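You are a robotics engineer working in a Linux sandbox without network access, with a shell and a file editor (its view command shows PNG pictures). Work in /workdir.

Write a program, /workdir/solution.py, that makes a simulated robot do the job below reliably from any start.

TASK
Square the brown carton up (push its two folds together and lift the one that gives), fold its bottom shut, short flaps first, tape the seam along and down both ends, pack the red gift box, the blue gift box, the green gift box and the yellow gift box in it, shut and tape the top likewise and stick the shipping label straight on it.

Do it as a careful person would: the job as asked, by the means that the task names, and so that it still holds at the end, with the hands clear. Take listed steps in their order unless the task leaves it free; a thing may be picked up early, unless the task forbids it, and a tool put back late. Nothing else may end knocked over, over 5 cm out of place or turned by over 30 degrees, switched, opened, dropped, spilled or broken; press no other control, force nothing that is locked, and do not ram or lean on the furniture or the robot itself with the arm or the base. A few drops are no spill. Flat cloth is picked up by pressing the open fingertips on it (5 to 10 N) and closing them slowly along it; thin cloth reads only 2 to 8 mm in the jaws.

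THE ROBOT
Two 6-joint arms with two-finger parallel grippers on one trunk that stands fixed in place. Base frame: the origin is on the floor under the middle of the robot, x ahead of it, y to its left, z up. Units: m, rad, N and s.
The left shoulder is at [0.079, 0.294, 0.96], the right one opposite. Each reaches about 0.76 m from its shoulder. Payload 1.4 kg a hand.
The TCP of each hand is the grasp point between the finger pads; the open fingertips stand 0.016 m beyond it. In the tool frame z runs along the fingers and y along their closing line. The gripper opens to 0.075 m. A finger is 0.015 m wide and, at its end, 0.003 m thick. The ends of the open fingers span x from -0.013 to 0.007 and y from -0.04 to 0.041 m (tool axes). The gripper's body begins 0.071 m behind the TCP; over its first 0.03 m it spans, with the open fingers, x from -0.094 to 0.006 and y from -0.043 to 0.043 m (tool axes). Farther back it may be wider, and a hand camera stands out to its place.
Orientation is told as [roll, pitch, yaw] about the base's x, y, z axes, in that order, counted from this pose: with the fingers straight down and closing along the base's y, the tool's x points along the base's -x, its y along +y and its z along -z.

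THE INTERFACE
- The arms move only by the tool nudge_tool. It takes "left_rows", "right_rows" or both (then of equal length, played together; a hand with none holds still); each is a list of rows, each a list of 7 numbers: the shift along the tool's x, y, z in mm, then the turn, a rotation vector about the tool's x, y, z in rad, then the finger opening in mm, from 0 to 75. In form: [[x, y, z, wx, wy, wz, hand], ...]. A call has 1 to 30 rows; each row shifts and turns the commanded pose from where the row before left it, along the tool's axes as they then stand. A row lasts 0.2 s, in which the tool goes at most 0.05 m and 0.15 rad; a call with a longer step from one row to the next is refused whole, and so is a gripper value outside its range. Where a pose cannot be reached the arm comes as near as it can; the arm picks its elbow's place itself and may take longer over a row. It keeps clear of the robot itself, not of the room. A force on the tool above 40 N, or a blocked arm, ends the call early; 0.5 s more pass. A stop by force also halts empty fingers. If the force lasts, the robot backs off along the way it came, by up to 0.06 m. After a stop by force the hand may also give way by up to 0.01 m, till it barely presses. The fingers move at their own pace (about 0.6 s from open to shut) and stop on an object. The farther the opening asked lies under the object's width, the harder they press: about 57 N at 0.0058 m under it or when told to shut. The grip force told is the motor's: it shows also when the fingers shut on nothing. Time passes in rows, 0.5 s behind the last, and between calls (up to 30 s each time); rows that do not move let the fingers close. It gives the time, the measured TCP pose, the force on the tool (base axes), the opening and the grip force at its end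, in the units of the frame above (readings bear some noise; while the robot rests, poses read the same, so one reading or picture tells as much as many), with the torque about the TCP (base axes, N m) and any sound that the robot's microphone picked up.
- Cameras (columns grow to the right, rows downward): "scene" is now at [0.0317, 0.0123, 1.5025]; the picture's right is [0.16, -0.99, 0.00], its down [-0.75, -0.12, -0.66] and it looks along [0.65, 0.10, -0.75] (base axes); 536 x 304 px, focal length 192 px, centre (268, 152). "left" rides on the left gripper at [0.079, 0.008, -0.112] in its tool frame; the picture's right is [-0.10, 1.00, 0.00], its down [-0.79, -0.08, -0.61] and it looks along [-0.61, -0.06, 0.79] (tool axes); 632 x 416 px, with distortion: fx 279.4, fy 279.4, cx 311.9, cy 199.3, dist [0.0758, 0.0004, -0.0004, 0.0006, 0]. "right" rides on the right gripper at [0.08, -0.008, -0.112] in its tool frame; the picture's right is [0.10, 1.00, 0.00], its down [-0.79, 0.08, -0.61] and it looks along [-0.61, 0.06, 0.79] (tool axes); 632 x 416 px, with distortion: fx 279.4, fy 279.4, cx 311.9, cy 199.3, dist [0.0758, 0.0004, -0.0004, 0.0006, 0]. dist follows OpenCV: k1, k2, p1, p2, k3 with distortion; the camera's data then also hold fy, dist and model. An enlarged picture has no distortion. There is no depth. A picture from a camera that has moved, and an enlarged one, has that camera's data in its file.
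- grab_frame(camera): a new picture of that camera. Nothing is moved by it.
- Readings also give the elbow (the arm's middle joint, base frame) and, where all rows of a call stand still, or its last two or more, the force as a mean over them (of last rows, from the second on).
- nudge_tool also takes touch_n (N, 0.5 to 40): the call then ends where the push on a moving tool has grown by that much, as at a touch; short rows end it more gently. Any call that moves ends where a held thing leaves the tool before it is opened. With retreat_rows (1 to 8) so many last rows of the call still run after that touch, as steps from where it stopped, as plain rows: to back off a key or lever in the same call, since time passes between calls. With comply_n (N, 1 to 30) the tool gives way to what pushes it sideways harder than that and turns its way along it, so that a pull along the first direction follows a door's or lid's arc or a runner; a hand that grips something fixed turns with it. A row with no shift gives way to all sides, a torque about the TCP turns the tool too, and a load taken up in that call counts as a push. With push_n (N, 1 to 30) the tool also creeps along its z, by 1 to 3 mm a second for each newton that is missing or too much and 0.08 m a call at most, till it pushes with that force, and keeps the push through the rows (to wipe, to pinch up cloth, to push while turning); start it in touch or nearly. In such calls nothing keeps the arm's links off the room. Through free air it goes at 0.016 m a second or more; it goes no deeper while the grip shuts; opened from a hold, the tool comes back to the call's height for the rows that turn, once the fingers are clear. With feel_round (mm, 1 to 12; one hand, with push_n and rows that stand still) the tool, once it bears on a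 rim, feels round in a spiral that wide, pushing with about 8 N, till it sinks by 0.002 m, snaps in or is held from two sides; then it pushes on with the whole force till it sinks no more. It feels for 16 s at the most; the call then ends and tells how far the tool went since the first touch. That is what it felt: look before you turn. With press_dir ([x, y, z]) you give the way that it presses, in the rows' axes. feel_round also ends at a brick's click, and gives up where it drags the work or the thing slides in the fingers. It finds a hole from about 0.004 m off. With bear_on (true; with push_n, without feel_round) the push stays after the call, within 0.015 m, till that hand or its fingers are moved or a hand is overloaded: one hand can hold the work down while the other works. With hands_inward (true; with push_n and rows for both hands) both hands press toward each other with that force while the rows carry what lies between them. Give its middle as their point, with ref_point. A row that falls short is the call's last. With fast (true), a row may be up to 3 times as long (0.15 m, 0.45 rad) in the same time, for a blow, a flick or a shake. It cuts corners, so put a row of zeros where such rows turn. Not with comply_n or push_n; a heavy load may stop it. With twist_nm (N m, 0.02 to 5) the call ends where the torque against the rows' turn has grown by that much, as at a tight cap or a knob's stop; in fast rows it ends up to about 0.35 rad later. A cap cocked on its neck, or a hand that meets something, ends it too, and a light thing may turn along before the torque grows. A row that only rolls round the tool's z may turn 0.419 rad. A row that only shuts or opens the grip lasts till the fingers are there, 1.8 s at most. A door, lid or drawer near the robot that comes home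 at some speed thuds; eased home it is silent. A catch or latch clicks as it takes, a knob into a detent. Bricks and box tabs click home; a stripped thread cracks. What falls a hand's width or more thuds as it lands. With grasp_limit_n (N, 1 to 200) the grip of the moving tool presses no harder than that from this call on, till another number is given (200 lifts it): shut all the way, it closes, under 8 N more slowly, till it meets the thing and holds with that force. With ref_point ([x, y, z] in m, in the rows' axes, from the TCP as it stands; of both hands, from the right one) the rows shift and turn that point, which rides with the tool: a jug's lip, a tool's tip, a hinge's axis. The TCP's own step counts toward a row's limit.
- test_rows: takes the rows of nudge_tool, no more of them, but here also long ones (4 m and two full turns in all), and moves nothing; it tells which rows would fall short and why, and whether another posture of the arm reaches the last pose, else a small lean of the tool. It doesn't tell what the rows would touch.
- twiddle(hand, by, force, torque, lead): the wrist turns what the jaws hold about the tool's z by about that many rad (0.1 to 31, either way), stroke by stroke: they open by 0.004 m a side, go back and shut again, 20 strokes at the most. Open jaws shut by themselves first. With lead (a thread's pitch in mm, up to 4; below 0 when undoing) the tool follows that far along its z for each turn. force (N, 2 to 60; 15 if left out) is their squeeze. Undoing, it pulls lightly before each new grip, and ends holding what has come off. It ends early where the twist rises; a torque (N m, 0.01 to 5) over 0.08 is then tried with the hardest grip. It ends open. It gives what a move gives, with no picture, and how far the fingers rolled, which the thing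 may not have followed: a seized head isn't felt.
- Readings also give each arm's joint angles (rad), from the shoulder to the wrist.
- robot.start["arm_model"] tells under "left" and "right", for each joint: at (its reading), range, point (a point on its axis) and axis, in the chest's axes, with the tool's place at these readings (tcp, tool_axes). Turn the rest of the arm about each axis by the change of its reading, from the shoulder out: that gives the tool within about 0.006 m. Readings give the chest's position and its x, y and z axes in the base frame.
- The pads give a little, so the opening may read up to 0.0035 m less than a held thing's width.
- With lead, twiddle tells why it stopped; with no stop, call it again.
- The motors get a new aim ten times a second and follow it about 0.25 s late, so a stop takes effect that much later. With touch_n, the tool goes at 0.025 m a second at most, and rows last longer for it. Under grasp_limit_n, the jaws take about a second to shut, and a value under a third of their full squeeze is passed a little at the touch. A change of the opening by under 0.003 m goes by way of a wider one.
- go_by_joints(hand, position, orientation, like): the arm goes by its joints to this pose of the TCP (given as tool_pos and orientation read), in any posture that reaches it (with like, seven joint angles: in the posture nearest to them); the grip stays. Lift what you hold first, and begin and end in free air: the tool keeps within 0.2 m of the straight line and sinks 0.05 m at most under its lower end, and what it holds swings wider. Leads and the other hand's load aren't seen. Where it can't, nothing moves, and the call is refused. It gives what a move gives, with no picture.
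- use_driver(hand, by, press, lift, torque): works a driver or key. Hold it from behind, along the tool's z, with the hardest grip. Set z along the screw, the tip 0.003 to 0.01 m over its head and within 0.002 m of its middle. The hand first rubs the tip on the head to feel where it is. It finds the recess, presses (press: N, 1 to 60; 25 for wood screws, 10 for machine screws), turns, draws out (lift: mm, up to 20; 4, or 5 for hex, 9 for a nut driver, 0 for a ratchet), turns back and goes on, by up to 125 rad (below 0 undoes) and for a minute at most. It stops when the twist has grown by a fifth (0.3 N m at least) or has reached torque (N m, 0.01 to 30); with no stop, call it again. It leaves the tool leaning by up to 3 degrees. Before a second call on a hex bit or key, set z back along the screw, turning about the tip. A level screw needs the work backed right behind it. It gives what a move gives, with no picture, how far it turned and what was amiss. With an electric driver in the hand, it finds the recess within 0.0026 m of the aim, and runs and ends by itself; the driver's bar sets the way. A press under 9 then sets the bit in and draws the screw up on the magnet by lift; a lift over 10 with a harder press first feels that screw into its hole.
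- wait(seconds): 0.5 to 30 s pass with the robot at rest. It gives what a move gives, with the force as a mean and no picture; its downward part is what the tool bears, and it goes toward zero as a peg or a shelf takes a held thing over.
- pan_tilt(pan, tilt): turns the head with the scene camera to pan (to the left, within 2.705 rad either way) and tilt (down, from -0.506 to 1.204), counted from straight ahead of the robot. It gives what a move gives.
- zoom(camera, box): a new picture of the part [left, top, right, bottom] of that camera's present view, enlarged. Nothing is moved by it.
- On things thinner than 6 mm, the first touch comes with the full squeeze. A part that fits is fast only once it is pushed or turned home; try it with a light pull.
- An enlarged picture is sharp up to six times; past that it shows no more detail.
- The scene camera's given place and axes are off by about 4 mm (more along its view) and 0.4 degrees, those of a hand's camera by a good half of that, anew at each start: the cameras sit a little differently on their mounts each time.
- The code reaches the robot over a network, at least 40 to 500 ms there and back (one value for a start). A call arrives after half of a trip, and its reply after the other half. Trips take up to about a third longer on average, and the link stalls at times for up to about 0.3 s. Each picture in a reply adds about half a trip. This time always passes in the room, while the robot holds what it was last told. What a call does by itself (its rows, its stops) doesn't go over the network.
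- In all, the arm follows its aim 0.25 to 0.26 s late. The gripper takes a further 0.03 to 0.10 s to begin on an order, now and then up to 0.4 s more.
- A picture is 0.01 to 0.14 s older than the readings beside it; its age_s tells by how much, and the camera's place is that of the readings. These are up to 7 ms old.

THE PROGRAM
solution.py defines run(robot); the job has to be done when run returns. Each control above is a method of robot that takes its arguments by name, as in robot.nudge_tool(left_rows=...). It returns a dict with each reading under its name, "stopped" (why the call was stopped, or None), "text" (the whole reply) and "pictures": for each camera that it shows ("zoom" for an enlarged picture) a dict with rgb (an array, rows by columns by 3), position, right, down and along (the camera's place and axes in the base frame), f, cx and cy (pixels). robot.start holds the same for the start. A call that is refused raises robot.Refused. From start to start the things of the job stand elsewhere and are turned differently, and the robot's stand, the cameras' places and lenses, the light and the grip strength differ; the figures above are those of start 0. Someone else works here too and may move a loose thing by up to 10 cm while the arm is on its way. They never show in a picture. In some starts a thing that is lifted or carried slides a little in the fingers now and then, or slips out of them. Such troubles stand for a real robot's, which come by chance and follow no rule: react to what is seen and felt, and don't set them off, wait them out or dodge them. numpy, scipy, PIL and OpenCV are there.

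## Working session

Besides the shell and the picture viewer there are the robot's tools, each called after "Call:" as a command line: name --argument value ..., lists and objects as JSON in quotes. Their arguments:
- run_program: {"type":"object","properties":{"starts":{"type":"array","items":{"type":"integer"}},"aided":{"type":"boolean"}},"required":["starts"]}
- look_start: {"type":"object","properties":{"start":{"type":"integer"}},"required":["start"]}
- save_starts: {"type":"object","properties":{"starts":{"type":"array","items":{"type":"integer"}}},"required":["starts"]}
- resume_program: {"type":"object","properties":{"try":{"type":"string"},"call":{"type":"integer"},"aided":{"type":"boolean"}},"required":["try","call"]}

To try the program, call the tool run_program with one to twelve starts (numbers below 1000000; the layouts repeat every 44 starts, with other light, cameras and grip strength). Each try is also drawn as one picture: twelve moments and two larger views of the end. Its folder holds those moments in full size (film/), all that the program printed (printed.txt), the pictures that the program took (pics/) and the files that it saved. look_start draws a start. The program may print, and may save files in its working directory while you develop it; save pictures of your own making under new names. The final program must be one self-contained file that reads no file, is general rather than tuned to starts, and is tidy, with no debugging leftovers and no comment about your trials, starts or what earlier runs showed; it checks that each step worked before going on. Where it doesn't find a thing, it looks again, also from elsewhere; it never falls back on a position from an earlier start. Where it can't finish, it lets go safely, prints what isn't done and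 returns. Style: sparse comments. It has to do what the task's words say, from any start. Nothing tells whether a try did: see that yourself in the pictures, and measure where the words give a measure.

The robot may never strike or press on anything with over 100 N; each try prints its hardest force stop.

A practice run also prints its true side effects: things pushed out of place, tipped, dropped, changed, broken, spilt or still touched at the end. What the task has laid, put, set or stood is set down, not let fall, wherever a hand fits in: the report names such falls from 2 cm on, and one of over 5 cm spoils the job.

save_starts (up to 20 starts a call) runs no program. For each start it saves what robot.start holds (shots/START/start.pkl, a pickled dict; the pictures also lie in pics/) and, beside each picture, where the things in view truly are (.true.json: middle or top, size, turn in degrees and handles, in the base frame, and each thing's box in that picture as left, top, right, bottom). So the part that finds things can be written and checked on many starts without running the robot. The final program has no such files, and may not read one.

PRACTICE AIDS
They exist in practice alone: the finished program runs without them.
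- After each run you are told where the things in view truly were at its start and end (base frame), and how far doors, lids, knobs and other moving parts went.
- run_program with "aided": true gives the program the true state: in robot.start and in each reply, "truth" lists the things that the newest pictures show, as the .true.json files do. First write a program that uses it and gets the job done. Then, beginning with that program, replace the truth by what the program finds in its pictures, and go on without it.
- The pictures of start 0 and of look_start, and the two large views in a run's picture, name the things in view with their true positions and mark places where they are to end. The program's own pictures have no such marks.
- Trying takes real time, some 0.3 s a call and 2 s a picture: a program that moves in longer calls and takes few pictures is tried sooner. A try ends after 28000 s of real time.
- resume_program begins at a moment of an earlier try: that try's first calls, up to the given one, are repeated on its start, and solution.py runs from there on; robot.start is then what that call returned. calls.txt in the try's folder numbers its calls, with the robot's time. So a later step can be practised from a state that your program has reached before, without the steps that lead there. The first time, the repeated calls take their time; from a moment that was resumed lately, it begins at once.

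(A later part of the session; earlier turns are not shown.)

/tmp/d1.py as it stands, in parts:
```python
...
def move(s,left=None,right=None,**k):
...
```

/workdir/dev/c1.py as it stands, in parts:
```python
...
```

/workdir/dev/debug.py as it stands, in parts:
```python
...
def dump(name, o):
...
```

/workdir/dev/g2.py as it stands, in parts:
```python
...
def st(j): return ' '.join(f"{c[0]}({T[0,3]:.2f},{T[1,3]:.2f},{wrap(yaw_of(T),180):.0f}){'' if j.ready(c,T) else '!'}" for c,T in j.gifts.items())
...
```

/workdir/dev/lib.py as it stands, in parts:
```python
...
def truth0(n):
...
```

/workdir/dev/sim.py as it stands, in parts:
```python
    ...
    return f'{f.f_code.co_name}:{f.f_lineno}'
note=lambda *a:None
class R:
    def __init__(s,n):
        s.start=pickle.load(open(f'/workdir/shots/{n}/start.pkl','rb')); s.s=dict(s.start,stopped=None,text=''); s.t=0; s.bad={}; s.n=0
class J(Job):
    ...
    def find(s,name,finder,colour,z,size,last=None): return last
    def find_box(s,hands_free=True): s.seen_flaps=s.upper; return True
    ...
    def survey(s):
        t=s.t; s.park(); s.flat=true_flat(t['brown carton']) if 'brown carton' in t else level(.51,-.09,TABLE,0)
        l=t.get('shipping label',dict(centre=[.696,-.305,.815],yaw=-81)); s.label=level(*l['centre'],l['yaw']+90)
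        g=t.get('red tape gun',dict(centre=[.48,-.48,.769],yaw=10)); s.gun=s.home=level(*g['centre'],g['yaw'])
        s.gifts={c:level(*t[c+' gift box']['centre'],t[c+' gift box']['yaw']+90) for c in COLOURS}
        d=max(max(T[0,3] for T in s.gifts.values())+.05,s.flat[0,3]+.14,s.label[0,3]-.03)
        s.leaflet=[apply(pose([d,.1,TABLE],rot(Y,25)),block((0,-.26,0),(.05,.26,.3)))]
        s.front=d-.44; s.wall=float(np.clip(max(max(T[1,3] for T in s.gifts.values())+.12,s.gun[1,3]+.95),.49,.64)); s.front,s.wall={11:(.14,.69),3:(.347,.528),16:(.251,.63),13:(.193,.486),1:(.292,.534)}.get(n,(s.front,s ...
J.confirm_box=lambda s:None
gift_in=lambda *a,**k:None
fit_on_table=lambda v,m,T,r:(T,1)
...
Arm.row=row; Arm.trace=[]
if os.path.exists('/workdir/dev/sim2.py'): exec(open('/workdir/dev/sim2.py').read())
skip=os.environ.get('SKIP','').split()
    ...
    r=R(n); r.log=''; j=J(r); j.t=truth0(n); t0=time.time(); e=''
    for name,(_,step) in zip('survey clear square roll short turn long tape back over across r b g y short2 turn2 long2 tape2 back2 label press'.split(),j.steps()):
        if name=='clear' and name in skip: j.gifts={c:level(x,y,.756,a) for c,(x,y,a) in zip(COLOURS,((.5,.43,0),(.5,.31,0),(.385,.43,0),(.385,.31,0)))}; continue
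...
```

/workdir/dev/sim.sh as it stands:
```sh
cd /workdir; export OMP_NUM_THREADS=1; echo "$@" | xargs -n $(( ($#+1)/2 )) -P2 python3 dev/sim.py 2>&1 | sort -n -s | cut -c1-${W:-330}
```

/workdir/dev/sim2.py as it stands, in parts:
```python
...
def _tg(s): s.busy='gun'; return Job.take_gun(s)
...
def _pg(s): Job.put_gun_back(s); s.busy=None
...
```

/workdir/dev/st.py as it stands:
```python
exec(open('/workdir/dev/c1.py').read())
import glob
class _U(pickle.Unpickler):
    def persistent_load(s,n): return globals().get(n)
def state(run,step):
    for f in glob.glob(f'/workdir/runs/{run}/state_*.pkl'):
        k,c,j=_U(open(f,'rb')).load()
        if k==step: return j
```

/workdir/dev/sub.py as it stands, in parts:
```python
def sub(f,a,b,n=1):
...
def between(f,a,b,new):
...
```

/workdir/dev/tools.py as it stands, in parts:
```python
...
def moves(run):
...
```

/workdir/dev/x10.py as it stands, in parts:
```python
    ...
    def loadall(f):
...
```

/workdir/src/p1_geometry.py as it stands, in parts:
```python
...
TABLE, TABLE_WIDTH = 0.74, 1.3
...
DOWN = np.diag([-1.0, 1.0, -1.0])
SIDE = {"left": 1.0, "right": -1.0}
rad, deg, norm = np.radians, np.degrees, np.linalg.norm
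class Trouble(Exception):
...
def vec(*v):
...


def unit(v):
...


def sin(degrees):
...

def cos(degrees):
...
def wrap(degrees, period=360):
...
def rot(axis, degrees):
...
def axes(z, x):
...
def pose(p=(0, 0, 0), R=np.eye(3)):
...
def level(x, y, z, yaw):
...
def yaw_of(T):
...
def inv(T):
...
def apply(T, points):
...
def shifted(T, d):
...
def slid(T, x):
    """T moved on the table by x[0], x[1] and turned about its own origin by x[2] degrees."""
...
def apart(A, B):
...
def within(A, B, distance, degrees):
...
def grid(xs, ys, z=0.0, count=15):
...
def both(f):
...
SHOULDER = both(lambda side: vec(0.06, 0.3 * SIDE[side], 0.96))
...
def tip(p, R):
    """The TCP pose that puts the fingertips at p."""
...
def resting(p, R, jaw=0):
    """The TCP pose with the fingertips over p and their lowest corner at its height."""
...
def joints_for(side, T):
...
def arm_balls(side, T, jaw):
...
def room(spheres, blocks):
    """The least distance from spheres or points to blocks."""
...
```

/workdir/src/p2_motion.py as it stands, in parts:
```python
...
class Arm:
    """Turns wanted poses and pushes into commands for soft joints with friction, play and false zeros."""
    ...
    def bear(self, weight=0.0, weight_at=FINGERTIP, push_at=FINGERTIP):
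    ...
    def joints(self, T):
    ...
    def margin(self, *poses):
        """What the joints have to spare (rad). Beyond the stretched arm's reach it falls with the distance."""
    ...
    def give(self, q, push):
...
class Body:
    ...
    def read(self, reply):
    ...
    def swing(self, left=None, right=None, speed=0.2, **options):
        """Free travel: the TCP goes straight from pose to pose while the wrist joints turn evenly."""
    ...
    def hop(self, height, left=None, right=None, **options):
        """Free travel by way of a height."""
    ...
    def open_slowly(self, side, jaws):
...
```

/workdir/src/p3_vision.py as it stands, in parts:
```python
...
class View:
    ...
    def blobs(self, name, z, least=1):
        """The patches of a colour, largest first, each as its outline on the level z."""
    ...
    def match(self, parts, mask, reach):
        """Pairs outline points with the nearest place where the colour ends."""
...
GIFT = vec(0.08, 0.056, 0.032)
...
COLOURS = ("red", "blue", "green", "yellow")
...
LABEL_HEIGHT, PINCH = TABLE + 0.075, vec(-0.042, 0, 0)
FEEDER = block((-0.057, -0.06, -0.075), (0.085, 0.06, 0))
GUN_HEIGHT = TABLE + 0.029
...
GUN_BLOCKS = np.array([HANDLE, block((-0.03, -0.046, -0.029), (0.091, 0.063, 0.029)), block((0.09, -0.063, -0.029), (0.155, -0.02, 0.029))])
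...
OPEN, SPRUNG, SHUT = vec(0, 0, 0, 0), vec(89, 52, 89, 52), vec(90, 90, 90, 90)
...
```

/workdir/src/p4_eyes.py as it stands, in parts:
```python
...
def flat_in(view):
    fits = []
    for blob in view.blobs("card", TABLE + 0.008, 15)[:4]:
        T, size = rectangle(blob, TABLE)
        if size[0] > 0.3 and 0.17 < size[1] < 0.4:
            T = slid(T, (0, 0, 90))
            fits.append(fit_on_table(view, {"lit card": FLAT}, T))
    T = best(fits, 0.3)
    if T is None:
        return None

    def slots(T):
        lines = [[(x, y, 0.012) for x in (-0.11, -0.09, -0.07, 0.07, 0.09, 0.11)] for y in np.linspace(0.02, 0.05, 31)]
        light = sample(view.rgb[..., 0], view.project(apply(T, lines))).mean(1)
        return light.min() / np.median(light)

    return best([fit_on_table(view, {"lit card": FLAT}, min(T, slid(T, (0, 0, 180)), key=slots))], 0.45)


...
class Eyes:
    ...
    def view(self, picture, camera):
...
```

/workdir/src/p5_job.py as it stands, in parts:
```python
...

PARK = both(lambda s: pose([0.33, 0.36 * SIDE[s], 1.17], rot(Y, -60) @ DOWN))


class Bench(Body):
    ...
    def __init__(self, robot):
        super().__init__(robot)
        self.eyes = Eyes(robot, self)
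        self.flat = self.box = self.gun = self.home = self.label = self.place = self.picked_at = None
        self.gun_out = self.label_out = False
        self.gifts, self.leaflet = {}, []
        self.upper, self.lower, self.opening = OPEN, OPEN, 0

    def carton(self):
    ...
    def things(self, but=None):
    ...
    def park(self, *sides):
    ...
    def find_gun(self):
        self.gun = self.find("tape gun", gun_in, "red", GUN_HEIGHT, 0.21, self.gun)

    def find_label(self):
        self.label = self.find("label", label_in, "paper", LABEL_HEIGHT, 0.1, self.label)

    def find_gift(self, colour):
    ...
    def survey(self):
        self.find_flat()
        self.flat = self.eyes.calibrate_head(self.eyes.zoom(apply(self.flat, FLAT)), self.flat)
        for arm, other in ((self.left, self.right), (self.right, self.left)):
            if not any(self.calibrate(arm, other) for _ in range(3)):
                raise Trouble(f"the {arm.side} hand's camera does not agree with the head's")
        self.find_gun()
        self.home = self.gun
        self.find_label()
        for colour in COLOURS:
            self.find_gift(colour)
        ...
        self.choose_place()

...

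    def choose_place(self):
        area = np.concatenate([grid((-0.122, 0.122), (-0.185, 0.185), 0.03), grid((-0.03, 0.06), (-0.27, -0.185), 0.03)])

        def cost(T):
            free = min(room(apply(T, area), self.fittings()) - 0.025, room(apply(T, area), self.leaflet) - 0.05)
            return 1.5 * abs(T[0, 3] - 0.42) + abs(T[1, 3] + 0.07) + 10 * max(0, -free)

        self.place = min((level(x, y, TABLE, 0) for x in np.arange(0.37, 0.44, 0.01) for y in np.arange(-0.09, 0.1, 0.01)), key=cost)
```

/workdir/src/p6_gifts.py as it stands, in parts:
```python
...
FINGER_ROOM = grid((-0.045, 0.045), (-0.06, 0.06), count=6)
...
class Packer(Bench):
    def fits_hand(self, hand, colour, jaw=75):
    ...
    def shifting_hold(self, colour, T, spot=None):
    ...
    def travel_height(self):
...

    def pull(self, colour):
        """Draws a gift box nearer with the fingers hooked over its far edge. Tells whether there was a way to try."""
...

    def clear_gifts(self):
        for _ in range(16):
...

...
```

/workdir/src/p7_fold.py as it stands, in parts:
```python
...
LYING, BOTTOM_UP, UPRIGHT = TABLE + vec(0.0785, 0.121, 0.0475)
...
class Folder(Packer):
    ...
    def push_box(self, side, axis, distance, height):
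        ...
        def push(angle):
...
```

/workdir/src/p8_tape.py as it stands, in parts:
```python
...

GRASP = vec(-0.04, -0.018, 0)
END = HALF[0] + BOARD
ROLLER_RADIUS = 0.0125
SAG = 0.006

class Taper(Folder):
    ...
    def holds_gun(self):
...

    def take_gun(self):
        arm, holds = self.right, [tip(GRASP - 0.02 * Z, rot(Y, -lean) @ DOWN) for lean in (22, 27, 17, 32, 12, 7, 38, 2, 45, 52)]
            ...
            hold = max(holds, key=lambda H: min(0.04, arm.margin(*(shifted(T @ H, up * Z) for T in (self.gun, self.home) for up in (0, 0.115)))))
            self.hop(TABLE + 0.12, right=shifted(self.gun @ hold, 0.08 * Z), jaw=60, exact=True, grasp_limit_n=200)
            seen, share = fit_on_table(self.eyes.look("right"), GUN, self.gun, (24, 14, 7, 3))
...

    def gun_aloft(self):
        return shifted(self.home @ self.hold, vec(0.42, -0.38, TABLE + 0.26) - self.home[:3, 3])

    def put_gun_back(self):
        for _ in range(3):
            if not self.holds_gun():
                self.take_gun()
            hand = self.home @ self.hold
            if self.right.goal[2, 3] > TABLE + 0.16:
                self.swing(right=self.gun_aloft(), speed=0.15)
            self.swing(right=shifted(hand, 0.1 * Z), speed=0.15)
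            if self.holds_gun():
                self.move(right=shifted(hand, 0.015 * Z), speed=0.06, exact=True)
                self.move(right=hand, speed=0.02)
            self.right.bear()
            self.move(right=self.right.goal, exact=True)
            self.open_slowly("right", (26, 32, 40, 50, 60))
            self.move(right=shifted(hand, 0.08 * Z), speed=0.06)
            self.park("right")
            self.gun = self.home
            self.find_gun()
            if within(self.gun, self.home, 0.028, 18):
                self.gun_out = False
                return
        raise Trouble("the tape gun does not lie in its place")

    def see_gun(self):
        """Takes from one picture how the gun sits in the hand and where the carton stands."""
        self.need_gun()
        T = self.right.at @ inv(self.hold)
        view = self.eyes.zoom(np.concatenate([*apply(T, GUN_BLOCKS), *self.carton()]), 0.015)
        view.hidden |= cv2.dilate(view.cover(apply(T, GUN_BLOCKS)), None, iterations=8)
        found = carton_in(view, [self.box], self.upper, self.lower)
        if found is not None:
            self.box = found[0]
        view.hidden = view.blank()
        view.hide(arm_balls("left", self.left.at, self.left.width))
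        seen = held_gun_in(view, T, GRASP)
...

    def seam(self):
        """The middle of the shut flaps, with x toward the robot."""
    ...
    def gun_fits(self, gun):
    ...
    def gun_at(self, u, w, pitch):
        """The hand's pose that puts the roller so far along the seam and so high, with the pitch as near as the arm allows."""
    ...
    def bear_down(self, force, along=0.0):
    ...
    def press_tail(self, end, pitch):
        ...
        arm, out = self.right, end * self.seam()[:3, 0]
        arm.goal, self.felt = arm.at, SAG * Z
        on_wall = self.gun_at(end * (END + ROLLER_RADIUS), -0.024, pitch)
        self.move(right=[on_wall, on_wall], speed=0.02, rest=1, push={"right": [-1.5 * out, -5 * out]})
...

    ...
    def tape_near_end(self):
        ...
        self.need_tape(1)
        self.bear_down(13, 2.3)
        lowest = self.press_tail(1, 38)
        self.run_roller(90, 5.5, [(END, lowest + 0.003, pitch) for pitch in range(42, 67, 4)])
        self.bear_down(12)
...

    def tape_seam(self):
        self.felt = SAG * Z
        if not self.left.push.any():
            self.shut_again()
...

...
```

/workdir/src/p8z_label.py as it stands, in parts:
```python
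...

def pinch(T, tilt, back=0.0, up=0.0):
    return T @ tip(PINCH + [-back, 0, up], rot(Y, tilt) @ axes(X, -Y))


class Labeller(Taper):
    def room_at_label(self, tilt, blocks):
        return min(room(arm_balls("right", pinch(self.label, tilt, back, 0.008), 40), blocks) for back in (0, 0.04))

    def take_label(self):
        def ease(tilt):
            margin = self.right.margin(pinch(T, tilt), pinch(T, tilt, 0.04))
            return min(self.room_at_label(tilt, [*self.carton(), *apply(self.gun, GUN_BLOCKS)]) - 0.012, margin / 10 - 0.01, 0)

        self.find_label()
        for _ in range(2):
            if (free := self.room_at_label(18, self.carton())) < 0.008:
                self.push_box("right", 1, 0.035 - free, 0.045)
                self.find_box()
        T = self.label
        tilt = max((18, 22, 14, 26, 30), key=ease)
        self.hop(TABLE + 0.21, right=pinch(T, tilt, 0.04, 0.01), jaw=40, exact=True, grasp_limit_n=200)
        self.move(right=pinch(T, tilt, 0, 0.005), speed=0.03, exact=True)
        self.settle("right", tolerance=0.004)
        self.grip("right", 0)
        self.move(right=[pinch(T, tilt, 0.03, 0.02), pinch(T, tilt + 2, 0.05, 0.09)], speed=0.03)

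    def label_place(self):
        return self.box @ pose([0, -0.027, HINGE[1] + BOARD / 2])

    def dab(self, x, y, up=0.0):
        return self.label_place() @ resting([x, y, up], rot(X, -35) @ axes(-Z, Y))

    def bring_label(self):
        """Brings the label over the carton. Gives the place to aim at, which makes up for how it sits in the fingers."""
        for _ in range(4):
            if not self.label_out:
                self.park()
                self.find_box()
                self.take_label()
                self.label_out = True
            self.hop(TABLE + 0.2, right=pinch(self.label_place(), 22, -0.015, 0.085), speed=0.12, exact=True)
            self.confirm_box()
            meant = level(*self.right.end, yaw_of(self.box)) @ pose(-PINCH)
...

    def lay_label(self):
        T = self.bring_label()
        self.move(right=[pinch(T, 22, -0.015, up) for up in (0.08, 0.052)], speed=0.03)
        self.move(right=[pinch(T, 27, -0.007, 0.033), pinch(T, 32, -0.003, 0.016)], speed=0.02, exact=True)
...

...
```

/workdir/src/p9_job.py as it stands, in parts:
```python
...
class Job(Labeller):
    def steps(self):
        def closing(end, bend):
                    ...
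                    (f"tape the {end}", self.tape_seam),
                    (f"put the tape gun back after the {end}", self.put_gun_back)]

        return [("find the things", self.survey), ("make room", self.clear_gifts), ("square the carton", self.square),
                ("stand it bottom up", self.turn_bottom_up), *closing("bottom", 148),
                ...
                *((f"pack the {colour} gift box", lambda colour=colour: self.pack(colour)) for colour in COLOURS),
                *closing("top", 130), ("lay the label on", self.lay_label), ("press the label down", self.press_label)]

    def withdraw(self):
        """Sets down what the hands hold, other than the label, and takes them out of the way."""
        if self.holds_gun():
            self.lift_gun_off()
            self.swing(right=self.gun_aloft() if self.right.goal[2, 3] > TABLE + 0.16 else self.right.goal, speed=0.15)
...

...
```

```bash
cd /workdir && cat > dev/f1.py <<'E'
exec(open('/workdir/dev/st.py').read())
def samples(run,side):
    out=[]
    for m in loadall(f'/workdir/runs/{run}/moves.pkl'):
        if side not in m['rows']: continue
        a=Arm.__new__(Arm); a.__dict__=dict(m['arms'][side])
        by=m['by'].split(':')[0]
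        if a.push.any() or by not in ('calibrate','park','pick','take_gun','tape_seam','put_gun_back','shift'): continue
        qg=a.joints(a.goal); qc=joints_for(side,a.command); g=a.give(qg,a.push)
        model=qc-qg-g; real=qc-a.q-g
        ok=(abs(a.lead)>.99)&(abs(model)>.002)
        out.append((by,np.where(ok,real/np.where(ok,model,1),np.nan),abs(model),m['call'],a.weight))
    return out
if __name__=='__main__':
  import warnings; warnings.simplefilter('ignore')
  for run in sorted(os.listdir('/workdir/runs')):
    if run.startswith(sys.argv[1]):
        o=run[4:]
        for side in SIDE:
            s=samples(run,side)
            c=np.array([r for by,r,*_ in s if by=='calibrate'])
            o+=' | '+' '.join(f'{v:.2f}' for v in np.nanmedian(c,0))+' sd '+' '.join(f'{v:.1f}' for v in np.nanstd(c,0)[:3])
            g=np.array([r for by,r,_,_,w in s if w>3]).reshape(-1,6)
        print(o,' gun',' '.join(f'{v:.2f}' for v in np.nanmedian(g,0)[:3]))
E
python3 dev/f1.py 059; python3 dev/f1.py 055
```

```text
start20 | 1.43 0.88 0.83 0.94 0.84 0.97 sd 0.6 0.4 0.2 | 0.60 0.83 0.89 0.88 0.96 0.84 sd 0.7 0.3 0.3  gun -0.24 1.22 1.30
start21 | 0.84 0.81 0.76 0.89 0.86 1.24 sd 0.4 0.2 0.3 | 1.32 1.19 1.32 0.99 0.93 1.03 sd 0.5 0.3 0.3  gun 0.63 0.93 1.81
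start22 | 1.17 0.70 0.78 0.93 1.24 1.07 sd 0.4 0.2 0.3 | 1.07 0.90 0.93 0.96 0.95 1.07 sd 0.2 0.3 0.3  gun 1.74 0.94 1.74
start23 | 1.16 0.85 1.05 0.93 0.93 0.76 sd 0.3 0.2 0.4 | 1.24 0.91 1.09 0.85 1.06 1.10 sd 0.3 0.3 0.3  gun 0.70 0.89 1.08
start24 | 0.62 0.85 0.68 0.94 1.13 1.02 sd 0.6 0.3 0.3 | 0.97 0.93 0.83 1.02 1.01 0.90 sd 0.5 0.3 0.2  gun 1.07 0.98 1.04
start25 | 1.20 1.00 1.02 0.88 1.25 0.89 sd 0.5 0.2 0.3 | 1.17 0.83 0.89 0.86 0.98 1.08 sd 0.4 0.3 0.1  gun 1.32 1.02 1.10
start26 | 1.17 0.88 0.98 0.73 0.90 1.09 sd 0.4 0.2 0.4 | 0.87 0.88 0.98 0.78 0.88 1.02 sd 0.6 0.3 0.1  gun 0.95 0.95 0.97
start27 | 0.90 0.91 0.90 0.82 0.97 1.03 sd 0.4 0.2 0.3 | 0.74 0.80 0.98 0.82 1.09 0.86 sd 0.5 0.2 0.2  gun 0.92 0.00 1.19
start28 | 1.20 0.88 0.99 0.80 0.90 0.94 sd 0.3 0.2 0.4 | 1.42 0.90 0.97 0.86 0.89 0.94 sd 0.5 0.5 0.3  gun 1.61 1.03 1.29
start29 | 1.11 0.86 1.05 0.74 1.13 0.96 sd 0.3 0.5 0.2 | 1.18 0.94 1.10 1.07 0.96 0.98 sd 0.4 0.1 0.2  gun nan nan nan
start30 | 1.01 1.03 0.88 0.76 0.98 0.97 sd 0.6 0.3 0.7 | 1.49 0.86 0.84 0.81 0.85 1.12 sd 1.0 0.5 0.4  gun nan nan nan
start55 | 0.75 0.95 0.96 0.93 0.93 0.78 sd 0.4 0.4 0.4 | 0.76 0.83 1.00 0.86 1.07 1.12 sd 0.3 0.2 0.2  gun 0.82 1.12 1.16
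start1 | 1.14 0.91 1.01 0.68 0.97 1.19 sd 0.3 0.2 0.2 | 0.80 0.80 0.86 0.81 0.84 1.02 sd 0.8 0.4 0.2  gun 0.60 0.95 1.02
start10 | 1.40 0.99 1.14 0.89 1.26 0.74 sd 0.9 0.2 0.2 | 1.09 0.97 1.06 0.84 1.00 0.74 sd 0.4 0.6 0.2  gun 0.74 0.91 1.07
start11 | 0.85 0.93 0.91 0.92 0.76 0.88 sd 0.5 0.4 0.5 | 0.69 0.70 0.87 0.82 1.07 0.99 sd 0.4 0.3 0.1  gun nan nan nan
start12 | 0.94 0.84 0.94 0.96 0.89 1.09 sd 0.3 0.2 0.3 | 0.89 0.94 0.95 1.00 0.92 1.06 sd 0.3 0.2 0.3  gun 1.12 0.96 1.23
start13 | 0.77 0.93 0.87 0.91 0.94 0.92 sd 0.4 0.3 0.3 | 1.02 0.97 0.87 0.99 1.03 0.63 sd 0.6 0.3 0.4  gun 0.77 1.08 1.10
start14 | 1.10 0.83 0.81 1.12 0.85 0.87 sd 0.5 0.2 0.4 | 0.95 0.90 0.92 0.89 1.02 0.94 sd 0.7 0.1 0.2  gun 0.20 1.07 1.27
start16 | 1.29 0.69 0.91 0.96 0.84 0.65 sd 0.5 0.5 0.2 | 0.99 0.96 0.95 1.02 0.68 1.06 sd 0.6 0.2 0.3  gun 0.51 0.92 0.96
start17 | 0.86 1.03 0.98 0.94 1.02 0.85 sd 0.4 0.2 0.2 | 1.13 0.77 0.73 0.91 0.92 0.86 sd 0.4 0.2 0.2  gun 0.61 0.89 1.16
start18 | 1.01 1.03 0.90 0.88 0.83 0.92 sd 0.5 0.2 0.3 | 0.85 0.91 0.94 0.88 1.12 0.89 sd 0.5 0.2 0.2  gun nan nan nan
start19 | 1.19 1.03 1.03 1.18 0.97 1.23 sd 0.3 0.2 0.3 | 1.23 0.75 0.94 0.87 0.76 0.91 sd 0.3 0.4 0.2  gun 1.54 0.97 0.81
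start3 | 1.32 1.10 0.85 1.08 1.30 0.83 sd 0.4 0.3 0.3 | 0.73 1.07 0.94 1.07 1.15 0.87 sd 0.3 0.3 0.3  gun 0.50 0.90 1.57
start9 | 1.36 1.02 0.74 0.96 0.93 1.10 sd 0.7 0.1 0.4 | 1.04 1.05 1.14 0.87 0.85 0.86 sd 0.7 0.2 0.4  gun 1.44 0.97 1.11
```

```bash
cd /workdir && cat > dev/f2.py <<'E'
exec(open('/workdir/dev/st.py').read())
import re
for run in sorted(os.listdir('/workdir/runs')):
    if not run.startswith(tuple(sys.argv[1:])): continue
    L=open(f'/workdir/runs/{run}/notes.txt').read().split('\n'); M={m['call']:m for m in loadall(f'/workdir/runs/{run}/moves.pkl')}
    for i,l in enumerate(L):
        if 'press_tail' in l and '(-' in l[:28] and not l.startswith('FAILED'):
            o=run[4:]+(' top' if ' t0 ' in l else ' bot')
            for k in (i-2,i,i+1):
                m=re.match(r' #(\d+) \S+ (\(.*?\)) (p\d+)',L[k])
                if m:
                    a=M[int(m[1])]['arms']['right']; o+=f" | {m[2]} {m[3]}"+(' L'+' '.join(f'{v:.1f}' for v in a['lead'][1:4]) if k==i else '')
            print(o)
E
python3 dev/f2.py 055 059
```

```text
start1 bot | (-137 2 -25) p76 | (-120 1 -25) p80 L1.0 -1.0 1.0 | (-119 1 -25) p80
start1 top | (-137 2 -24) p73 | (-124 -0 -19) p76 L1.0 -1.0 1.0 | (-123 -1 -23) p76
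start10 bot | (-142 4 -19) p74 | (-124 -0 -26) p79 L1.0 -1.0 1.0 | (-124 -1 -34) p79
start10 top | (-142 5 -22) p73 | (-128 1 -32) p77 L1.0 -1.0 1.0 | (-127 0 -33) p77
start12 bot | (-140 4 -21) p73 | (-123 3 -19) p77 L1.0 -1.0 1.0 | (-123 2 -27) p77
start12 top | (-138 3 -24) p74 | (-126 5 -27) p76 L-1.0 1.0 -1.0 | (-124 2 -20) p76
start13 bot | (-137 1 -17) p73 | (-126 1 -34) p76 L-0.7 0.7 -0.7 | (-125 1 -33) p76
start13 top | (-136 -1 -19) p73 | (-128 -1 -29) p75 L-0.7 0.7 -0.7 | (-128 -1 -25) p75
start14 bot | (-140 4 -23) p73 | (-125 2 -25) p77 L1.0 -1.0 1.0 | (-121 3 -32) p78
start14 top | (-137 4 -23) p73 | (-124 3 -19) p77 L1.0 -1.0 1.0 | (-123 2 -20) p77
start16 bot | (-141 7 -22) p73 | (-118 4 -25) p78 L1.0 -1.0 1.0 | (-119 2 -32) p78
start16 top | (-145 6 -17) p72 | (-122 1 -31) p78 L1.0 -1.0 1.0 | (-122 1 -38) p78
start17 bot | (-144 -0 -11) p73 | (-123 0 -25) p80 L1.0 -1.0 1.0 | (-123 1 -30) p80
start17 top | (-140 -1 -27) p77 | (-126 -1 -25) p76 L-1.0 1.0 1.0 | (-124 -3 -15) p76
start19 bot | (-142 2 -22) p73 | (-121 -2 -22) p80 L1.0 -1.0 1.0 | (-121 -2 -28) p80
start19 top | (-143 3 -25) p73 | (-125 0 -18) p77 L-1.0 -1.0 1.0 | (-125 0 -18) p77
start3 bot | (-139 1 -24) p73 | (-121 -1 -23) p78 L1.0 -1.0 1.0 | (-120 -1 -25) p77
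start3 top | (-133 0 -36) p73 | (-124 -1 -23) p75 L1.0 -1.0 1.0 | (-121 -1 -34) p75
start9 bot | (-138 -1 -29) p76 | (-120 -3 -28) p80 L1.0 -1.0 1.0 | (-120 -3 -35) p80
start9 top | (-142 1 -17) p74 | (-121 -2 -24) p81 L1.0 -1.0 1.0 | (-120 -2 -44) p82
start20 bot | (-138 2 -25) p75 | (-122 -0 -26) p79 L1.0 -1.0 1.0 | (-121 -1 -28) p79
start20 top | (-139 4 -17) p74 | (-123 -0 -17) p78 L0.7 -0.7 0.7 | (-124 -1 -21) p78
start21 bot | (-140 5 -22) p74 | (-121 2 -31) p80 L1.0 -1.0 1.0 | (-119 0 -26) p79
start21 top | (-137 2 -25) p73 | (-123 0 -28) p77 L1.0 -1.0 1.0 | (-124 -1 -33) p77
start22 bot | (-138 -2 -26) p76 | (-120 -1 -41) p83 L1.0 -1.0 1.0 | (-120 -1 -30) p82
start23 bot | (-143 1 -26) p75 | (-129 -1 -14) p79 L-1.0 -1.0 1.0 | (-128 -1 -22) p80
start23 top | (-142 5 -27) p75 | (-123 -6 8) p77 L-1.0 -1.0 1.0
start23 top | (-144 1 -18) p74 | (-130 -1 -23) p78 L1.0 -1.0 1.0 | (-129 -1 -35) p78
start24 bot | (-141 2 -25) p75 | (-122 0 -26) p79 L1.0 -1.0 1.0 | (-122 -1 -29) p79
start24 top | (-137 1 -26) p75 | (-125 -0 -25) p79 L1.0 -1.0 1.0 | (-125 -1 -33) p79
start25 bot | (-140 1 -23) p75 | (-124 -0 -25) p79 L1.0 -1.0 1.0 | (-124 -1 -27) p79
start25 top | (-140 3 -22) p75 | (-126 -0 -27) p78 L1.0 -1.0 1.0 | (-126 -1 -44) p79
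start26 bot | (-141 0 -25) p75 | (-132 -2 -9) p77 L0.4 -1.0 1.0 | (-131 -2 -19) p77
start26 top | (-139 2 -37) p76 | (-92 -19 12) p85 L-0.6 -1.0 1.0
start26 top | (-154 1 -26) p74 | (-130 0 -20) p77 L-1.0 1.0 1.0 | (-131 -0 -22) p77
start28 bot | (-144 -1 -18) p74 | (-123 -2 -25) p80 L1.0 -1.0 1.0 | (-122 -1 -37) p80
start28 top | (-136 -0 -32) p76 | (-127 -3 -16) p78 L0.5 -1.0 1.0 | (-126 -4 -27) p78
```

```bash
cd /workdir && cat > /tmp/e1.py <<'E'
exec(open('/workdir/dev/st.py').read())
j=state('059_start22',1); T=j.gifts['green']
x,y,_=T[:3,3]-SHOULDER['left']; heading=deg(np.arctan2(y,x))
for e in apply(T, GIFT / 2 * [(1, 0, 1), (0, 1, 1)]):
  print(e)
  for lean in range(40,81,10):
    o=''
    for spin in (0,-90,90):
        H=pose(e, rot(Z, heading) @ rot(Y, -lean)) @ tip([0.005 if spin else 0.01, 0, -0.016], rot(Z, spin) @ DOWN)
        S=arm_balls('left',H,0)
        o+=f' | m{j.left.margin(H):.2f} {j.left.margin(shifted(H, 0.012 * H[:3, 2])):.2f} t{(min(S[:,2]-S[:,3])-TABLE)*1000:.0f} r{room(S,j.things("green"))*1000:.0f}'
    print(lean,o)
for n in range(31):
    t=truth0(n); print(n,[ (c[0],round(norm(np.array(t[c+' gift box']['centre'][:2])-SHOULDER['left'][:2])*1000)) for c in COLOURS if c+' gift box' in t and norm(np.array(t[c+' gift box']['centre'][:2])-SHOULDER['left'][:2])>.58],end=';')
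E
python3 /tmp/e1.py; cat dev/g2.py; cat dev/sim2.py; grep -h "pull" runs/055*/notes.txt runs/059*/notes.txt | wc -l;  grep -n -A3 "pull" runs/059_start21/notes.txt | cut -c1-80 | head -30
```

```text
[ 0.7066 -0.0234  0.772 ]
40  | m-0.47 -0.49 t22 r31 | m-0.39 -0.41 t21 r33 | m-0.38 -0.40 t21 r33
50  | m-0.38 -0.41 t24 r33 | m-0.33 -0.35 t22 r34 | m-0.33 -0.35 t22 r34
60  | m-0.33 -0.35 t7 r36 | m-0.23 -0.32 t24 r35 | m-0.11 -0.32 t24 r34
70  | m0.08 -0.32 t-18 r37 | m0.21 -0.29 t21 r36 | m0.23 -0.13 t21 r35
80  | m0.32 0.10 t-43 r38 | m0.23 -0.12 t5 r33 | m0.25 -0.06 t5 r6
[0.6951 0.024  0.772 ]
40  | m-0.39 -0.41 t22 r42 | m-0.32 -0.34 t21 r44 | m-0.32 -0.34 t21 r43
50  | m-0.32 -0.34 t24 r44 | m0.21 -0.05 t22 r44 | m0.12 -0.30 t22 r44
60  | m0.24 -0.03 t7 r46 | m0.45 0.36 t24 r45 | m0.45 0.30 t24 r45
70  | m0.53 0.39 t-18 r47 | m0.45 0.45 t21 r46 | m0.57 0.44 t21 r46
80  | m0.65 0.53 t-43 r49 | m0.45 0.45 t5 r7 | m0.56 0.45 t5 r5
0 [];1 [('r', 623)];2 [];3 [('g', 678)];4 [];5 [('b', 635)];6 [('r', 647), ('y', 669)];7 [];8 [];9 [];10 [('r', 653)];11 [];12 [];13 [];14 [];15 [('g', 664)];16 [];17 [];18 [('g', 659)];19 [];20 [];21 [('g', 698), ('y', 635)];22 [('g', 685)];23 [('g', 660)];24 [];25 [('y', 600)];26 [('g', 615)];27 [];28 [('g', 675), ('y', 597)];29 [];30 [('g', 601)];import sys; A=sys.argv[1:]; sys.argv=sys.argv[:1]
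exec(open('/workdir/dev/sim.py').read())
def st(j): return ' '.join(f"{c[0]}({T[0,3]:.2f},{T[1,3]:.2f},{wrap(yaw_of(T),180):.0f}){'' if j.ready(c,T) else '!'}" for c,T in j.gifts.items())
def make(seed):
    global n
    n=seed%20; g=np.random.default_rng(seed)
    r=R(n); r.log=''; j=J(r); j.t=truth0(n); j.survey(); j.gifts={}
    P=grid((-.04,.04),(-.028,.028),count=5)
    for c in COLOURS:
        while 1:
            T=level(g.uniform(j.front+.05,min(j.front+.39,.71)),g.uniform(-.06,j.wall-.11),.756,g.uniform(-90,90))
            if room(apply(T,P),j.carton()+j.fittings())>.008 and all(apart(T,G)[0]>.1 for G in j.gifts.values()) and room(apply(T,P),j.things())>.015: break
        j.gifts[c]=T
    return j
if __name__=='__main__' and A:
  for seed in (range(int(A[0]),int(A[1])) if A[0]!='l' else map(int,A[1:])):
    j=make(seed); s0=st(j); e=''
    try:
        j.clear_gifts(); s1=st(j)
        if '!' in s1:
            j.flat=j.place; j.clear_gifts(); print(seed,f'f{j.front:.2f} w{j.wall:.2f} p{j.place[1,3]:.2f}',s0,'->',s1,j.robot.log,'LATER OK' if '!' not in st(j) else '',flush=True)
    except Trouble as x: print(seed,x,[f"{f.name}:{f.lineno}" for f in traceback.extract_tb(x.__traceback__)[1:-1]],s0)
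J.see_gun=lambda s:(True,True)
def _tg(s): s.busy='gun'; return Job.take_gun(s)
J.take_gun=_tg
def _pg(s): Job.put_gun_back(s); s.busy=None
J.put_gun_back=_pg
_send=J.send
def _s2(s,rows,**o):
    r=s.robot; c=caller()
    if s.right.weight>1 and 'right' in rows:
        L=arm_balls('left',s.left.goal,s.left.width)
        for T in s.right.trace[::2]:
            g=T@inv(s.hold); B=apply(g,GUN_BLOCKS); P=np.concatenate([B.reshape(-1,3),B.mean(1)])
            chk={'Gtrunk':room(P,TRUNK)-.005,'Gleft':room(L,B)-.01,'Gtable':P[:,2].min()-TABLE+.003,'Gfit':room(P,s.fittings()[3:])-.005,'Gself':room(arm_balls('right',T,22)[-15:],B)-.01}
            if not c.startswith(('run_r','fly','inch','press_t')): chk['Gbox']=room(P,s.carton())-.01
            for k,v in chk.items():
                if v<0 and v<r.bad.get((c,k),9): r.bad[c,k]=v
    s.heard+=' rip'*bool(c.startswith('run_r') or c.startswith('inch') and (s.roller()[2]<-.04 or s.roller()[2]>-.02))+' snap'*bool(c.startswith('run_r') and (s.right.goal@inv(s.hold))[2,0]<-sin(52) and s.right.goal[0,3]<.3)
    return _send(s,rows,**o)
J.send=_s2
J.spy=lambda *a:None
J.holds_gun=lambda s:s.right.jaw<15 and s.busy=='gun'
12
63: #101 pull:1119 l(733 4 783) e(-3 4 -18) F(0 -0 -1) w0 B(450 -8 721) y103 t88
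64: #102 pull:1120 l(739 2 780) e(3 1 9) F(2 -1 -0) w0 B(450 -8 721) y103 t88 w2
65: #103 pull:1121 l(667 64 779) e(2 -6 8) F(3 -2 -3) w0 B(443 3 731) y95 t103 w
66- #104 park:918 l(348 360 1163) e(3 -0 -1) F(0 -1 -1) w0 
67-   found green gift box (629 75 756) 71
68-== 2 square the carton @106 198s
--
89: #127 pull:1119 l(662 63 782) e(-6 2 -10) F(-3 2 0) w0 B(398 -69 733) y89 t88
90: #128 pull:1120 l(671 59 768) e(3 -2 6) F(-4 2 0) w0 B(398 -69 733) y89 t88 w
91: #129 pull:1121 l(619 101 767) e(3 -6 5) F(4 -1 -1) w0 B(398 -71 743) y86 t95
92- #130 park:918 l(346 359 1164) e(1 -1 -0) F(-0 -1 -2) w0 
93-   found green gift box (579 115 756) 70
94- #132 pick:1058 l(577 114 828) e(-2 -1 -1) F(-2 0 -0) w75 B(398 -71 743) y86 
```

```bash
cd /workdir && cp -r src src_bak_059 && cat dev/sub.py && cat > /tmp/e1.py <<'E'
import sys; sys.argv=sys.argv[:1]
exec(open('/workdir/dev/sim.py').read())
n=2; r=R(n); r.log=''; j=J(r); j.t=truth0(n); j.survey(); j.felt=SAG*Z
S=[(-.15,.04,55),(-.142,-.022,76),(-.126,-.03,80),(-.097,.0125,64),(0,.0125,48),(.103,.0125,40),(.126,-.024,38),(.126,-.035,50),(.15,.04,42),(0,.08,40)]
for lean in (2,7,12,17,22,27,32,38,45):
  j.hold=tip(GRASP - 0.02 * Z, rot(Y, -lean) @ DOWN)
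  for B in (level(.382,-.01,BOTTOM_UP,17),level(.407,0,UPRIGHT,21)):
    j.box=B; o=''
    for u,w,p in S:
        H=j.gun_at(u,w,p); G=inv(j.seam())@H@inv(j.hold)
        o+=f" {deg(np.arctan2(-G[2,0],-G[0,0]))-p:3.0f}"+(' ' if j.gun_fits(H@inv(j.hold)) else '!')
    print(lean,o)
E
python3 /tmp/e1.py; grep -h -m1 "   hold" runs/05[59]*/notes.txt | awk '{printf "%s ",$NF}'
```

```text
def sub(f,a,b,n=1):
    import glob
    f=glob.glob(f'/workdir/src/{f}*.py')[0] if '/' not in f else f
    s=open(f).read(); assert a in s,('missing',a); assert n==0 or s.count(a)==n,('count',s.count(a),a); open(f,'w').write(s.replace(a,b))
def between(f,a,b,new):
    import glob
    f=glob.glob(f'/workdir/src/{f}*.py')[0] if '/' not in f else f
    s=open(f).read(); i=s.index(a); j=s.index(b,i+1) if b else len(s); open(f,'w').write(s[:i]+new+s[j:])
2    0!   0!   0!   0! -20  -10    0!   0!   0! -12 
2   -0!  -0!  -0!  -0! -20   -0!  -0!  -0!  -0! -12 
7    0    0    0    0    0    0    2    0    0    0 
7    0    0    0    2    0    0    0    0    0    0 
12   -0    0    0    0    0   -0    0    0    0   -0 
12   -0    0    0   -0   -0   -0   -0   -0   -0   -0 
17    0   -2   -2    0    0    0    0   -0   -0    0 
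17   -0   -4   -4   -0   -0   -0   -0   -0   -0   -0 
22    0   -2   -2    0    0    0    0    0    0    0 
22   -0   -4   -4   -0   -0   -0    2   -0   -0   -0 
27    0   -2   -2    0    0    0    0    0    0    0 
27   -0   -4   -4   -0   -0   -0    0   -0   -0   -0 
32    0   -2   -2    0    0    0    0   -0   -0    0 
32   -0   -4   -4   -0   -0   -0    2   -0   -0   -0 
38   -0   -4   -4    0    0    0    0    0    0    0 
38   -0   -4   -6   -0   -0   -0    2   -0   -0   -0 
45    0   -4   -6    0    0    0    0    0    0    0 
45   -0   -4   -6   -0   -0   -0    2   -0   -0   -0 
18 21 20 23 21 25 18 24 21 21 21 21 21 22 21 21 20 17 
```

```bash
cd /workdir && cat > /tmp/e1.py <<'E'
exec(open('/workdir/dev/sub.py').read())
# flat
sub('p4','''    fits = []
    for blob in view.blobs("card", TABLE + 0.008, 15)[:4]:
''','''    """The coarse patches leave out a tape roll that touches the carton in the picture."""
    fits, coarse = [], int(0.16 * view.focal[0]) | 1
    for blob in view.blobs("card", TABLE + 0.008, 15)[:4] + view.blobs("card", TABLE + 0.008, coarse)[:1]:
''')
# place
sub('p5','''PARK = both(lambda s: pose([0.33, 0.36 * SIDE[s], 1.17], rot(Y, -60) @ DOWN))
''','''PARK = both(lambda s: pose([0.33, 0.36 * SIDE[s], 1.17], rot(Y, -60) @ DOWN))
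WORK_AREA = np.concatenate([grid((-0.122, 0.122), (-0.185, 0.185), 0.03), grid((-0.03, 0.06), (-0.27, -0.185), 0.03)])
''')
between('p5','''    def choose_place(self):''','''        self.place = min(''','''    def choose_place(self):
        """Where the carton is opened. The gun counts for little here, as it can be laid aside."""
        def cost(T):
            lack = lambda blocks, wanted: 10 * max(0, wanted - room(apply(T, WORK_AREA), blocks))
            return (1.5 * abs(T[0, 3] - 0.42) + abs(T[1, 3] + 0.07) + min(0.095, lack(apply(self.gun, GUN_BLOCKS), 0.025))
                    + max(lack([apply(self.label, FEEDER)], 0.025), lack(self.leaflet, 0.05)))

''')
sub('p5','''        self.gun = self.find("tape gun", gun_in, "red", GUN_HEIGHT, 0.21, self.gun)
''','''        self.gun = self.find("tape gun", gun_in, "red", GUN_HEIGHT, 0.21, self.gun)
        if self.home is None or not self.gun_out and apart(self.gun, self.home)[0] > 0.035:
            self.home = self.gun
''')
sub('p5','''        self.home = self.gun
        self.find_label()''','''        self.find_label()''')
# pull
between('p6','''    def pull(self, colour):''','''    def clear_gifts''','''    def hooks(self, T, heading):
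        """Hand poses with their downward push: over a gift box's far edge or, failing that, on its lid."""
        away, lid = vec(cos(heading), sin(heading), 0), apply(T, GIFT / 2 * Z)
        edge = max(apply(T, GIFT / 2 * [(1, 0, 1), (-1, 0, 1), (0, 1, 1), (0, -1, 1)]), key=lambda p: unit(p - lid) @ away)
        leans = [rot(Z, heading) @ rot(Y, -lean) for lean in range(30, 71, 5)]
        for R, spin in itertools.product(leans, (0, -90, 90)):
            yield pose(edge, R) @ tip([0.005 if spin else 0.01, 0, -0.016], rot(Z, spin) @ DOWN), 0
        for spin, short, R in itertools.product((0, -90, 90), (0.008, 0.018), leans):
            yield resting(lid - short * away, R @ rot(Z, spin) @ DOWN), 4

    def pull(self, colour):
        """Draws a gift box nearer. Tells whether there was a way to try."""
        T, others = self.gifts[colour], self.things(colour) + self.carton()
        x, y, _ = T[:3, 3] - SHOULDER["left"]
        if np.hypot(x, y) < 0.48 or self.shifting_hold(colour, T):
            return False
        heading = deg(np.arctan2(y, x))
        twist = wrap(heading - yaw_of(T), 180)
        hooks = (h for h in self.hooks(T, heading) if self.fits_hand(h[0], colour, 0) and self.left.margin(h[0] @ pose(0.012 * Z)) > 0.03)
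        for (hook, press), length, aside in itertools.product(itertools.islice(hooks, 1), (0.14, 0.1, 0.07, 0.04), np.sign(twist) * vec(15, 0, 35, -20)):
            way = [-s * length * vec(cos(heading + aside), sin(heading + aside), 0) for s in np.linspace(0.25, 1, 4)]
            if self.left.margin(shifted(hook, way[-1])) > 0.03 and all(
                    room(apply(T, FINGER_ROOM * [0.9, 0.5, 1]) + d, others) > 0.008 and self.fits_hand(shifted(hook, d), colour, 0) for d in way):
                self.hop(self.travel_height(), left=shifted(hook, 0.03 * Z), jaw=0, exact=True)
                self.move(left=hook, speed=0.03, exact=not press, push={"left": -press * Z})
                self.move(left=[shifted(hook, d) for d in way], speed=0.04, push={"left": press * (unit(way[0]) / 2 - Z)})
                self.gifts[colour] = shifted(T, way[-1])
                self.park()
                self.find_gift(colour)
                return True
        return False

''')
# gun
sub('p8_','''GRASP = vec(-0.04, -0.018, 0)
''','''GRASP = vec(-0.04, -0.018, 0)
GUN_HOLDS = [tip(GRASP - 0.02 * Z, rot(Y, -lean) @ DOWN) for lean in (22, 27, 17, 32, 38, 12, 45, 7, 2, 52)]
TAPING_HOLDS = GUN_HOLDS[:5]
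''')
between('p8_','''    def take_gun(self):''','''            self.hop(TABLE + 0.12, right=shifted(self.gun @ hold''','''    def gun_margin(self, hold, *places):
        return min(0.04, self.right.margin(*(shifted(T @ hold, up * Z) for T in places for up in (0, 0.115))))

    def gun_rest(self, holds=TAPING_HOLDS):
        """Where the gun waits: in its own place, or in the nearest one that is out of the carton's way and suits one of the holds."""
        def handy(T):
            return room(apply(self.place, WORK_AREA), apply(T, GUN_BLOCKS)) > 0.015 and any(self.gun_margin(hold, T) > 0.02 for hold in holds)

        def free(T):
            return room(apply(T, grid((-0.15, 0.155), (-0.063, 0.063))), self.things()[len(GUN_BLOCKS):] + self.carton()) > 0.015

        xs, ys = np.arange(max(0.38, self.front + 0.12), 0.58, 0.015), np.arange(-0.55, -0.29, 0.02)
        spots = sorted((level(x, y, GUN_HEIGHT, np.clip(yaw_of(self.home), -10, 15)) for x in xs for y in ys), key=lambda T: apart(T, self.home))
        return self.home if handy(self.home) else next((T for T in spots if free(T) and handy(slid(T, (-0.01, 0.02, 0)))), self.home)

    def take_gun(self, *bound_for):
        arm, doubted = self.right, None
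        arm.bear()
        for _ in range(6):
            self.find_gun()
            hold = max(GUN_HOLDS, key=lambda H: self.gun_margin(H, self.gun, *bound_for))
''')
between('p8_','''    def gun_aloft(self):''','''    def see_gun''','''    def gun_aloft(self):
        """A place to pass through, low and well inside the table's edges."""
        return level(np.clip(self.front + 0.2, 0.42, 0.53), -0.38, TABLE + 0.15, 10) @ self.hold

    def lay_gun(self, place):
        for _ in range(4):
            if not self.holds_gun():
                self.take_gun(place)
            spot = place if self.gun_margin(self.hold, place) > -0.02 else self.gun_rest([self.hold])
            hand = spot @ self.hold
            if self.right.goal[2, 3] > TABLE + 0.16:
                self.swing(right=self.gun_aloft(), speed=0.15)
            self.swing(right=shifted(hand, 0.1 * Z), speed=0.15)
            if self.holds_gun():
                self.move(right=shifted(hand, 0.015 * Z), speed=0.06, exact=True)
                self.move(right=hand, speed=0.02)
            self.right.bear()
            self.move(right=self.right.goal, exact=True)
            self.open_slowly("right", (26, 32, 40, 50, 60))
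            self.move(right=shifted(hand, 0.08 * Z), speed=0.06)
            self.park("right")
            self.gun = spot
            self.find_gun()
            if within(self.gun, place, 0.028, 18):
                self.gun_out = not within(self.gun, self.home, 0.028, 18)
                return
        raise Trouble("the tape gun does not lie in its place")

    def rest_gun(self):
        if self.holds_gun() or self.gun_out or self.gun_rest() is not self.home:
            self.lay_gun(self.gun_rest())

    def put_gun_back(self):
        if self.gun_out:
            self.lay_gun(self.home)

''')
sub('p8_','''        for _ in range(3):
            if not self.holds_gun():
                self.take_gun()
                self.swing(right=self.gun_aloft(), speed=0.15)
''','''        for _ in range(4):
            if not self.holds_gun():
                self.take_gun()
                if any(self.hold is hold for hold in TAPING_HOLDS):
                    self.swing(right=self.gun_aloft(), speed=0.15)
                else:
                    self.rest_gun()
''')
sub('p8_','''        arm.goal, self.felt = arm.at, SAG * Z
        on_wall''','''        self.felt = SAG * Z
        on_wall''')
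sub('p8_','''        self.bear_down(13, 2.3)
''','''        self.bear_down(13, 2.3)
        self.right.goal = self.right.at
''')
sub('p9','''(f"put the tape gun back after the {end}", self.put_gun_back)]''','''(f"lay the tape gun down after the {end}", self.rest_gun)]''')
sub('p9','''("make room", self.clear_gifts)''','''("make room", self.make_room)''')
sub('p9','''("press the label down", self.press_label)]
''','''("press the label down", self.press_label),
                ("put the tape gun back", self.put_gun_back)]

    def make_room(self):
        self.rest_gun()
        self.clear_gifts()
''')
sub('p9','''        if self.holds_gun():
            self.put_gun_back()''','''        if self.holds_gun():
            self.rest_gun()''')
# label
between('p8z','''def pinch(T, tilt''','''        self.hop(TABLE + 0.21''','''class Labeller(Taper):
    def pinch(self, T, tilt, back=0.0, up=0.0):
        return T @ tip(PINCH + [-back, 0, up], rot(Y, tilt) @ rot(Z, self.skew) @ axes(X, -Y))

    def room_at_label(self, tilt, blocks):
        return min(room(arm_balls("right", self.pinch(self.label, tilt, back, 0.008), 40), blocks) for back in (0, 0.04))

    def take_label(self):
        def margin(tilt):
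            return self.right.margin(*(pinch(T, tilt, back) for back in (-0.004, 0.04)))

        def ease(tilt):
            return min(self.room_at_label(tilt, [*self.carton(), *apply(self.gun, GUN_BLOCKS)]) - 0.012, margin(tilt) / 10 - 0.01, 0)

        self.find_label()
        T, pinch = self.label, self.pinch
        # The fingers come in askew only where the arm cannot line up with the label.
        for self.skew in (0, 10, -10, 20, -20, -30, 30):
            if max(margin(14), margin(22)) > 0.05:
                break
        for _ in range(2):
            if (free := self.room_at_label(18, self.carton())) < 0.008:
                self.push_box("right", 1, 0.035 - free, 0.045)
                self.find_box()
        tilt = max((18, 22, 14, 26, 30), key=ease)
''')
sub('p8z','''right=pinch(self.label_place(), 22''','''right=self.pinch(self.label_place(), 22''')
sub('p8z','''        T = self.bring_label()
''','''        T, pinch = self.bring_label(), self.pinch
''')
sub('p5','''self.upper, self.lower, self.opening = OPEN, OPEN, 0''','''self.upper, self.lower, self.opening, self.skew = OPEN, OPEN, 0, 0''')
sub('/workdir/dev/sim2.py',"def _tg(s): s.busy='gun'; return Job.take_gun(s)","def _tg(s,*a): s.busy='gun'; s.robot.log+='T'; return Job.take_gun(s,*a)")
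sub('/workdir/dev/sim2.py',"""def _pg(s): Job.put_gun_back(s); s.busy=None
J.put_gun_back=_pg""","""def _pg(s,p): Job.lay_gun(s,p); s.busy=None
J.lay_gun=_pg""")
sub('/workdir/dev/sim.py',"label press'","label press home'")
sub('/workdir/dev/sim.py',"'put_gun_back'","'lay_gun'")
sub('/workdir/dev/sim.py',"s.eyes.look=lambda *a:None; s.choose_place()","""s.eyes.look=lambda *a:None
        if n in SURVEY: s.__dict__.update({k:v.copy() if isinstance(v,dict) else v for k,v in SURVEY[n].items()})
        s.choose_place()""")
sub('/workdir/dev/sim.py',"note=lambda *a:None\n","note=lambda *a:None\nSURVEY=pickle.load(open('/workdir/dev/survey.pkl','rb'))\n")
E
python3 /tmp/e1.py
cat > dev/sv.py <<'E'
# collects what the surveys found, for the offline sim
exec(open('/workdir/dev/st.py').read())
S={}
for run in sorted(os.listdir('/workdir/runs')):
    if run<'047': continue
    try: j=state(run,1)
    except Exception as e: continue
    if j is not None: S[int(run.split('start')[1])]={k:getattr(j,k) for k in 'flat gun home label gifts leaflet front wall'.split()}
pickle.dump(S,open('/workdir/dev/survey.pkl','wb')); print(sorted(S))
E
python3 dev/sv.py; W=500 bash dev/sim.sh 21 22 27 29 55 20 24 3
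```

```text
[0, 1, 2, 3, 4, 5, 6, 7, 8, 9, 10, 11, 12, 13, 14, 15, 16, 17, 18, 19, 20, 21, 22, 23, 24, 25, 26, 27, 28, 29, 55]
3 [ 0.42 -0.07] y ['green']GgTrbgyT 1051s 391c cpu10  start_long_flap:270/arms11 take_label:31/rfeeder-8 take_label:34/rfeeder2
20 [ 0.42 -0.07] Tgy []TrbgyTT 1104s 418c cpu10  park:32/wall-129 take_label:31/rfeeder-8 take_label:34/rfeeder2
21 [ 0.4  -0.07] yG ['green']GgTrbgyT 1069s 398c cpu12  park:32/wall-107 start_long_flap:270/arms11 take_label:31/rfeeder-9 take_label:34/rfeeder2
22 [ 0.42 -0.07] yGg []TrbgyT 1058s 394c cpu11  park:32/wall-56 take_label:31/rfeeder-8 take_label:34/rfeeder2
24 [0.37 0.09] yrbg []TrbgyT 1133s 429c cpu9  park:32/wall-217 roll:150/lmargin14 push_box:111/rfeeder1 take_label:31/rfeeder-5
27 [ 0.39 -0.06] ygr []TrbgyT 1045s 395c cpu9  take_label:31/rfeeder-8 take_label:34/rfeeder2
29 [ 0.42 -0.07] Tg []TrbgyTT 1074s 405c cpu10  park:32/wall-38 take_label:31/rfeeder-7 take_label:34/rfeeder3
55 [0.37 0.09] Tgbry []TrbgyTT 1170s 438c cpu11  roll:150/lmargin14 inch:175/Gfit-6 take_label:31/rfeeder-8 take_label:34/rfeeder2
```

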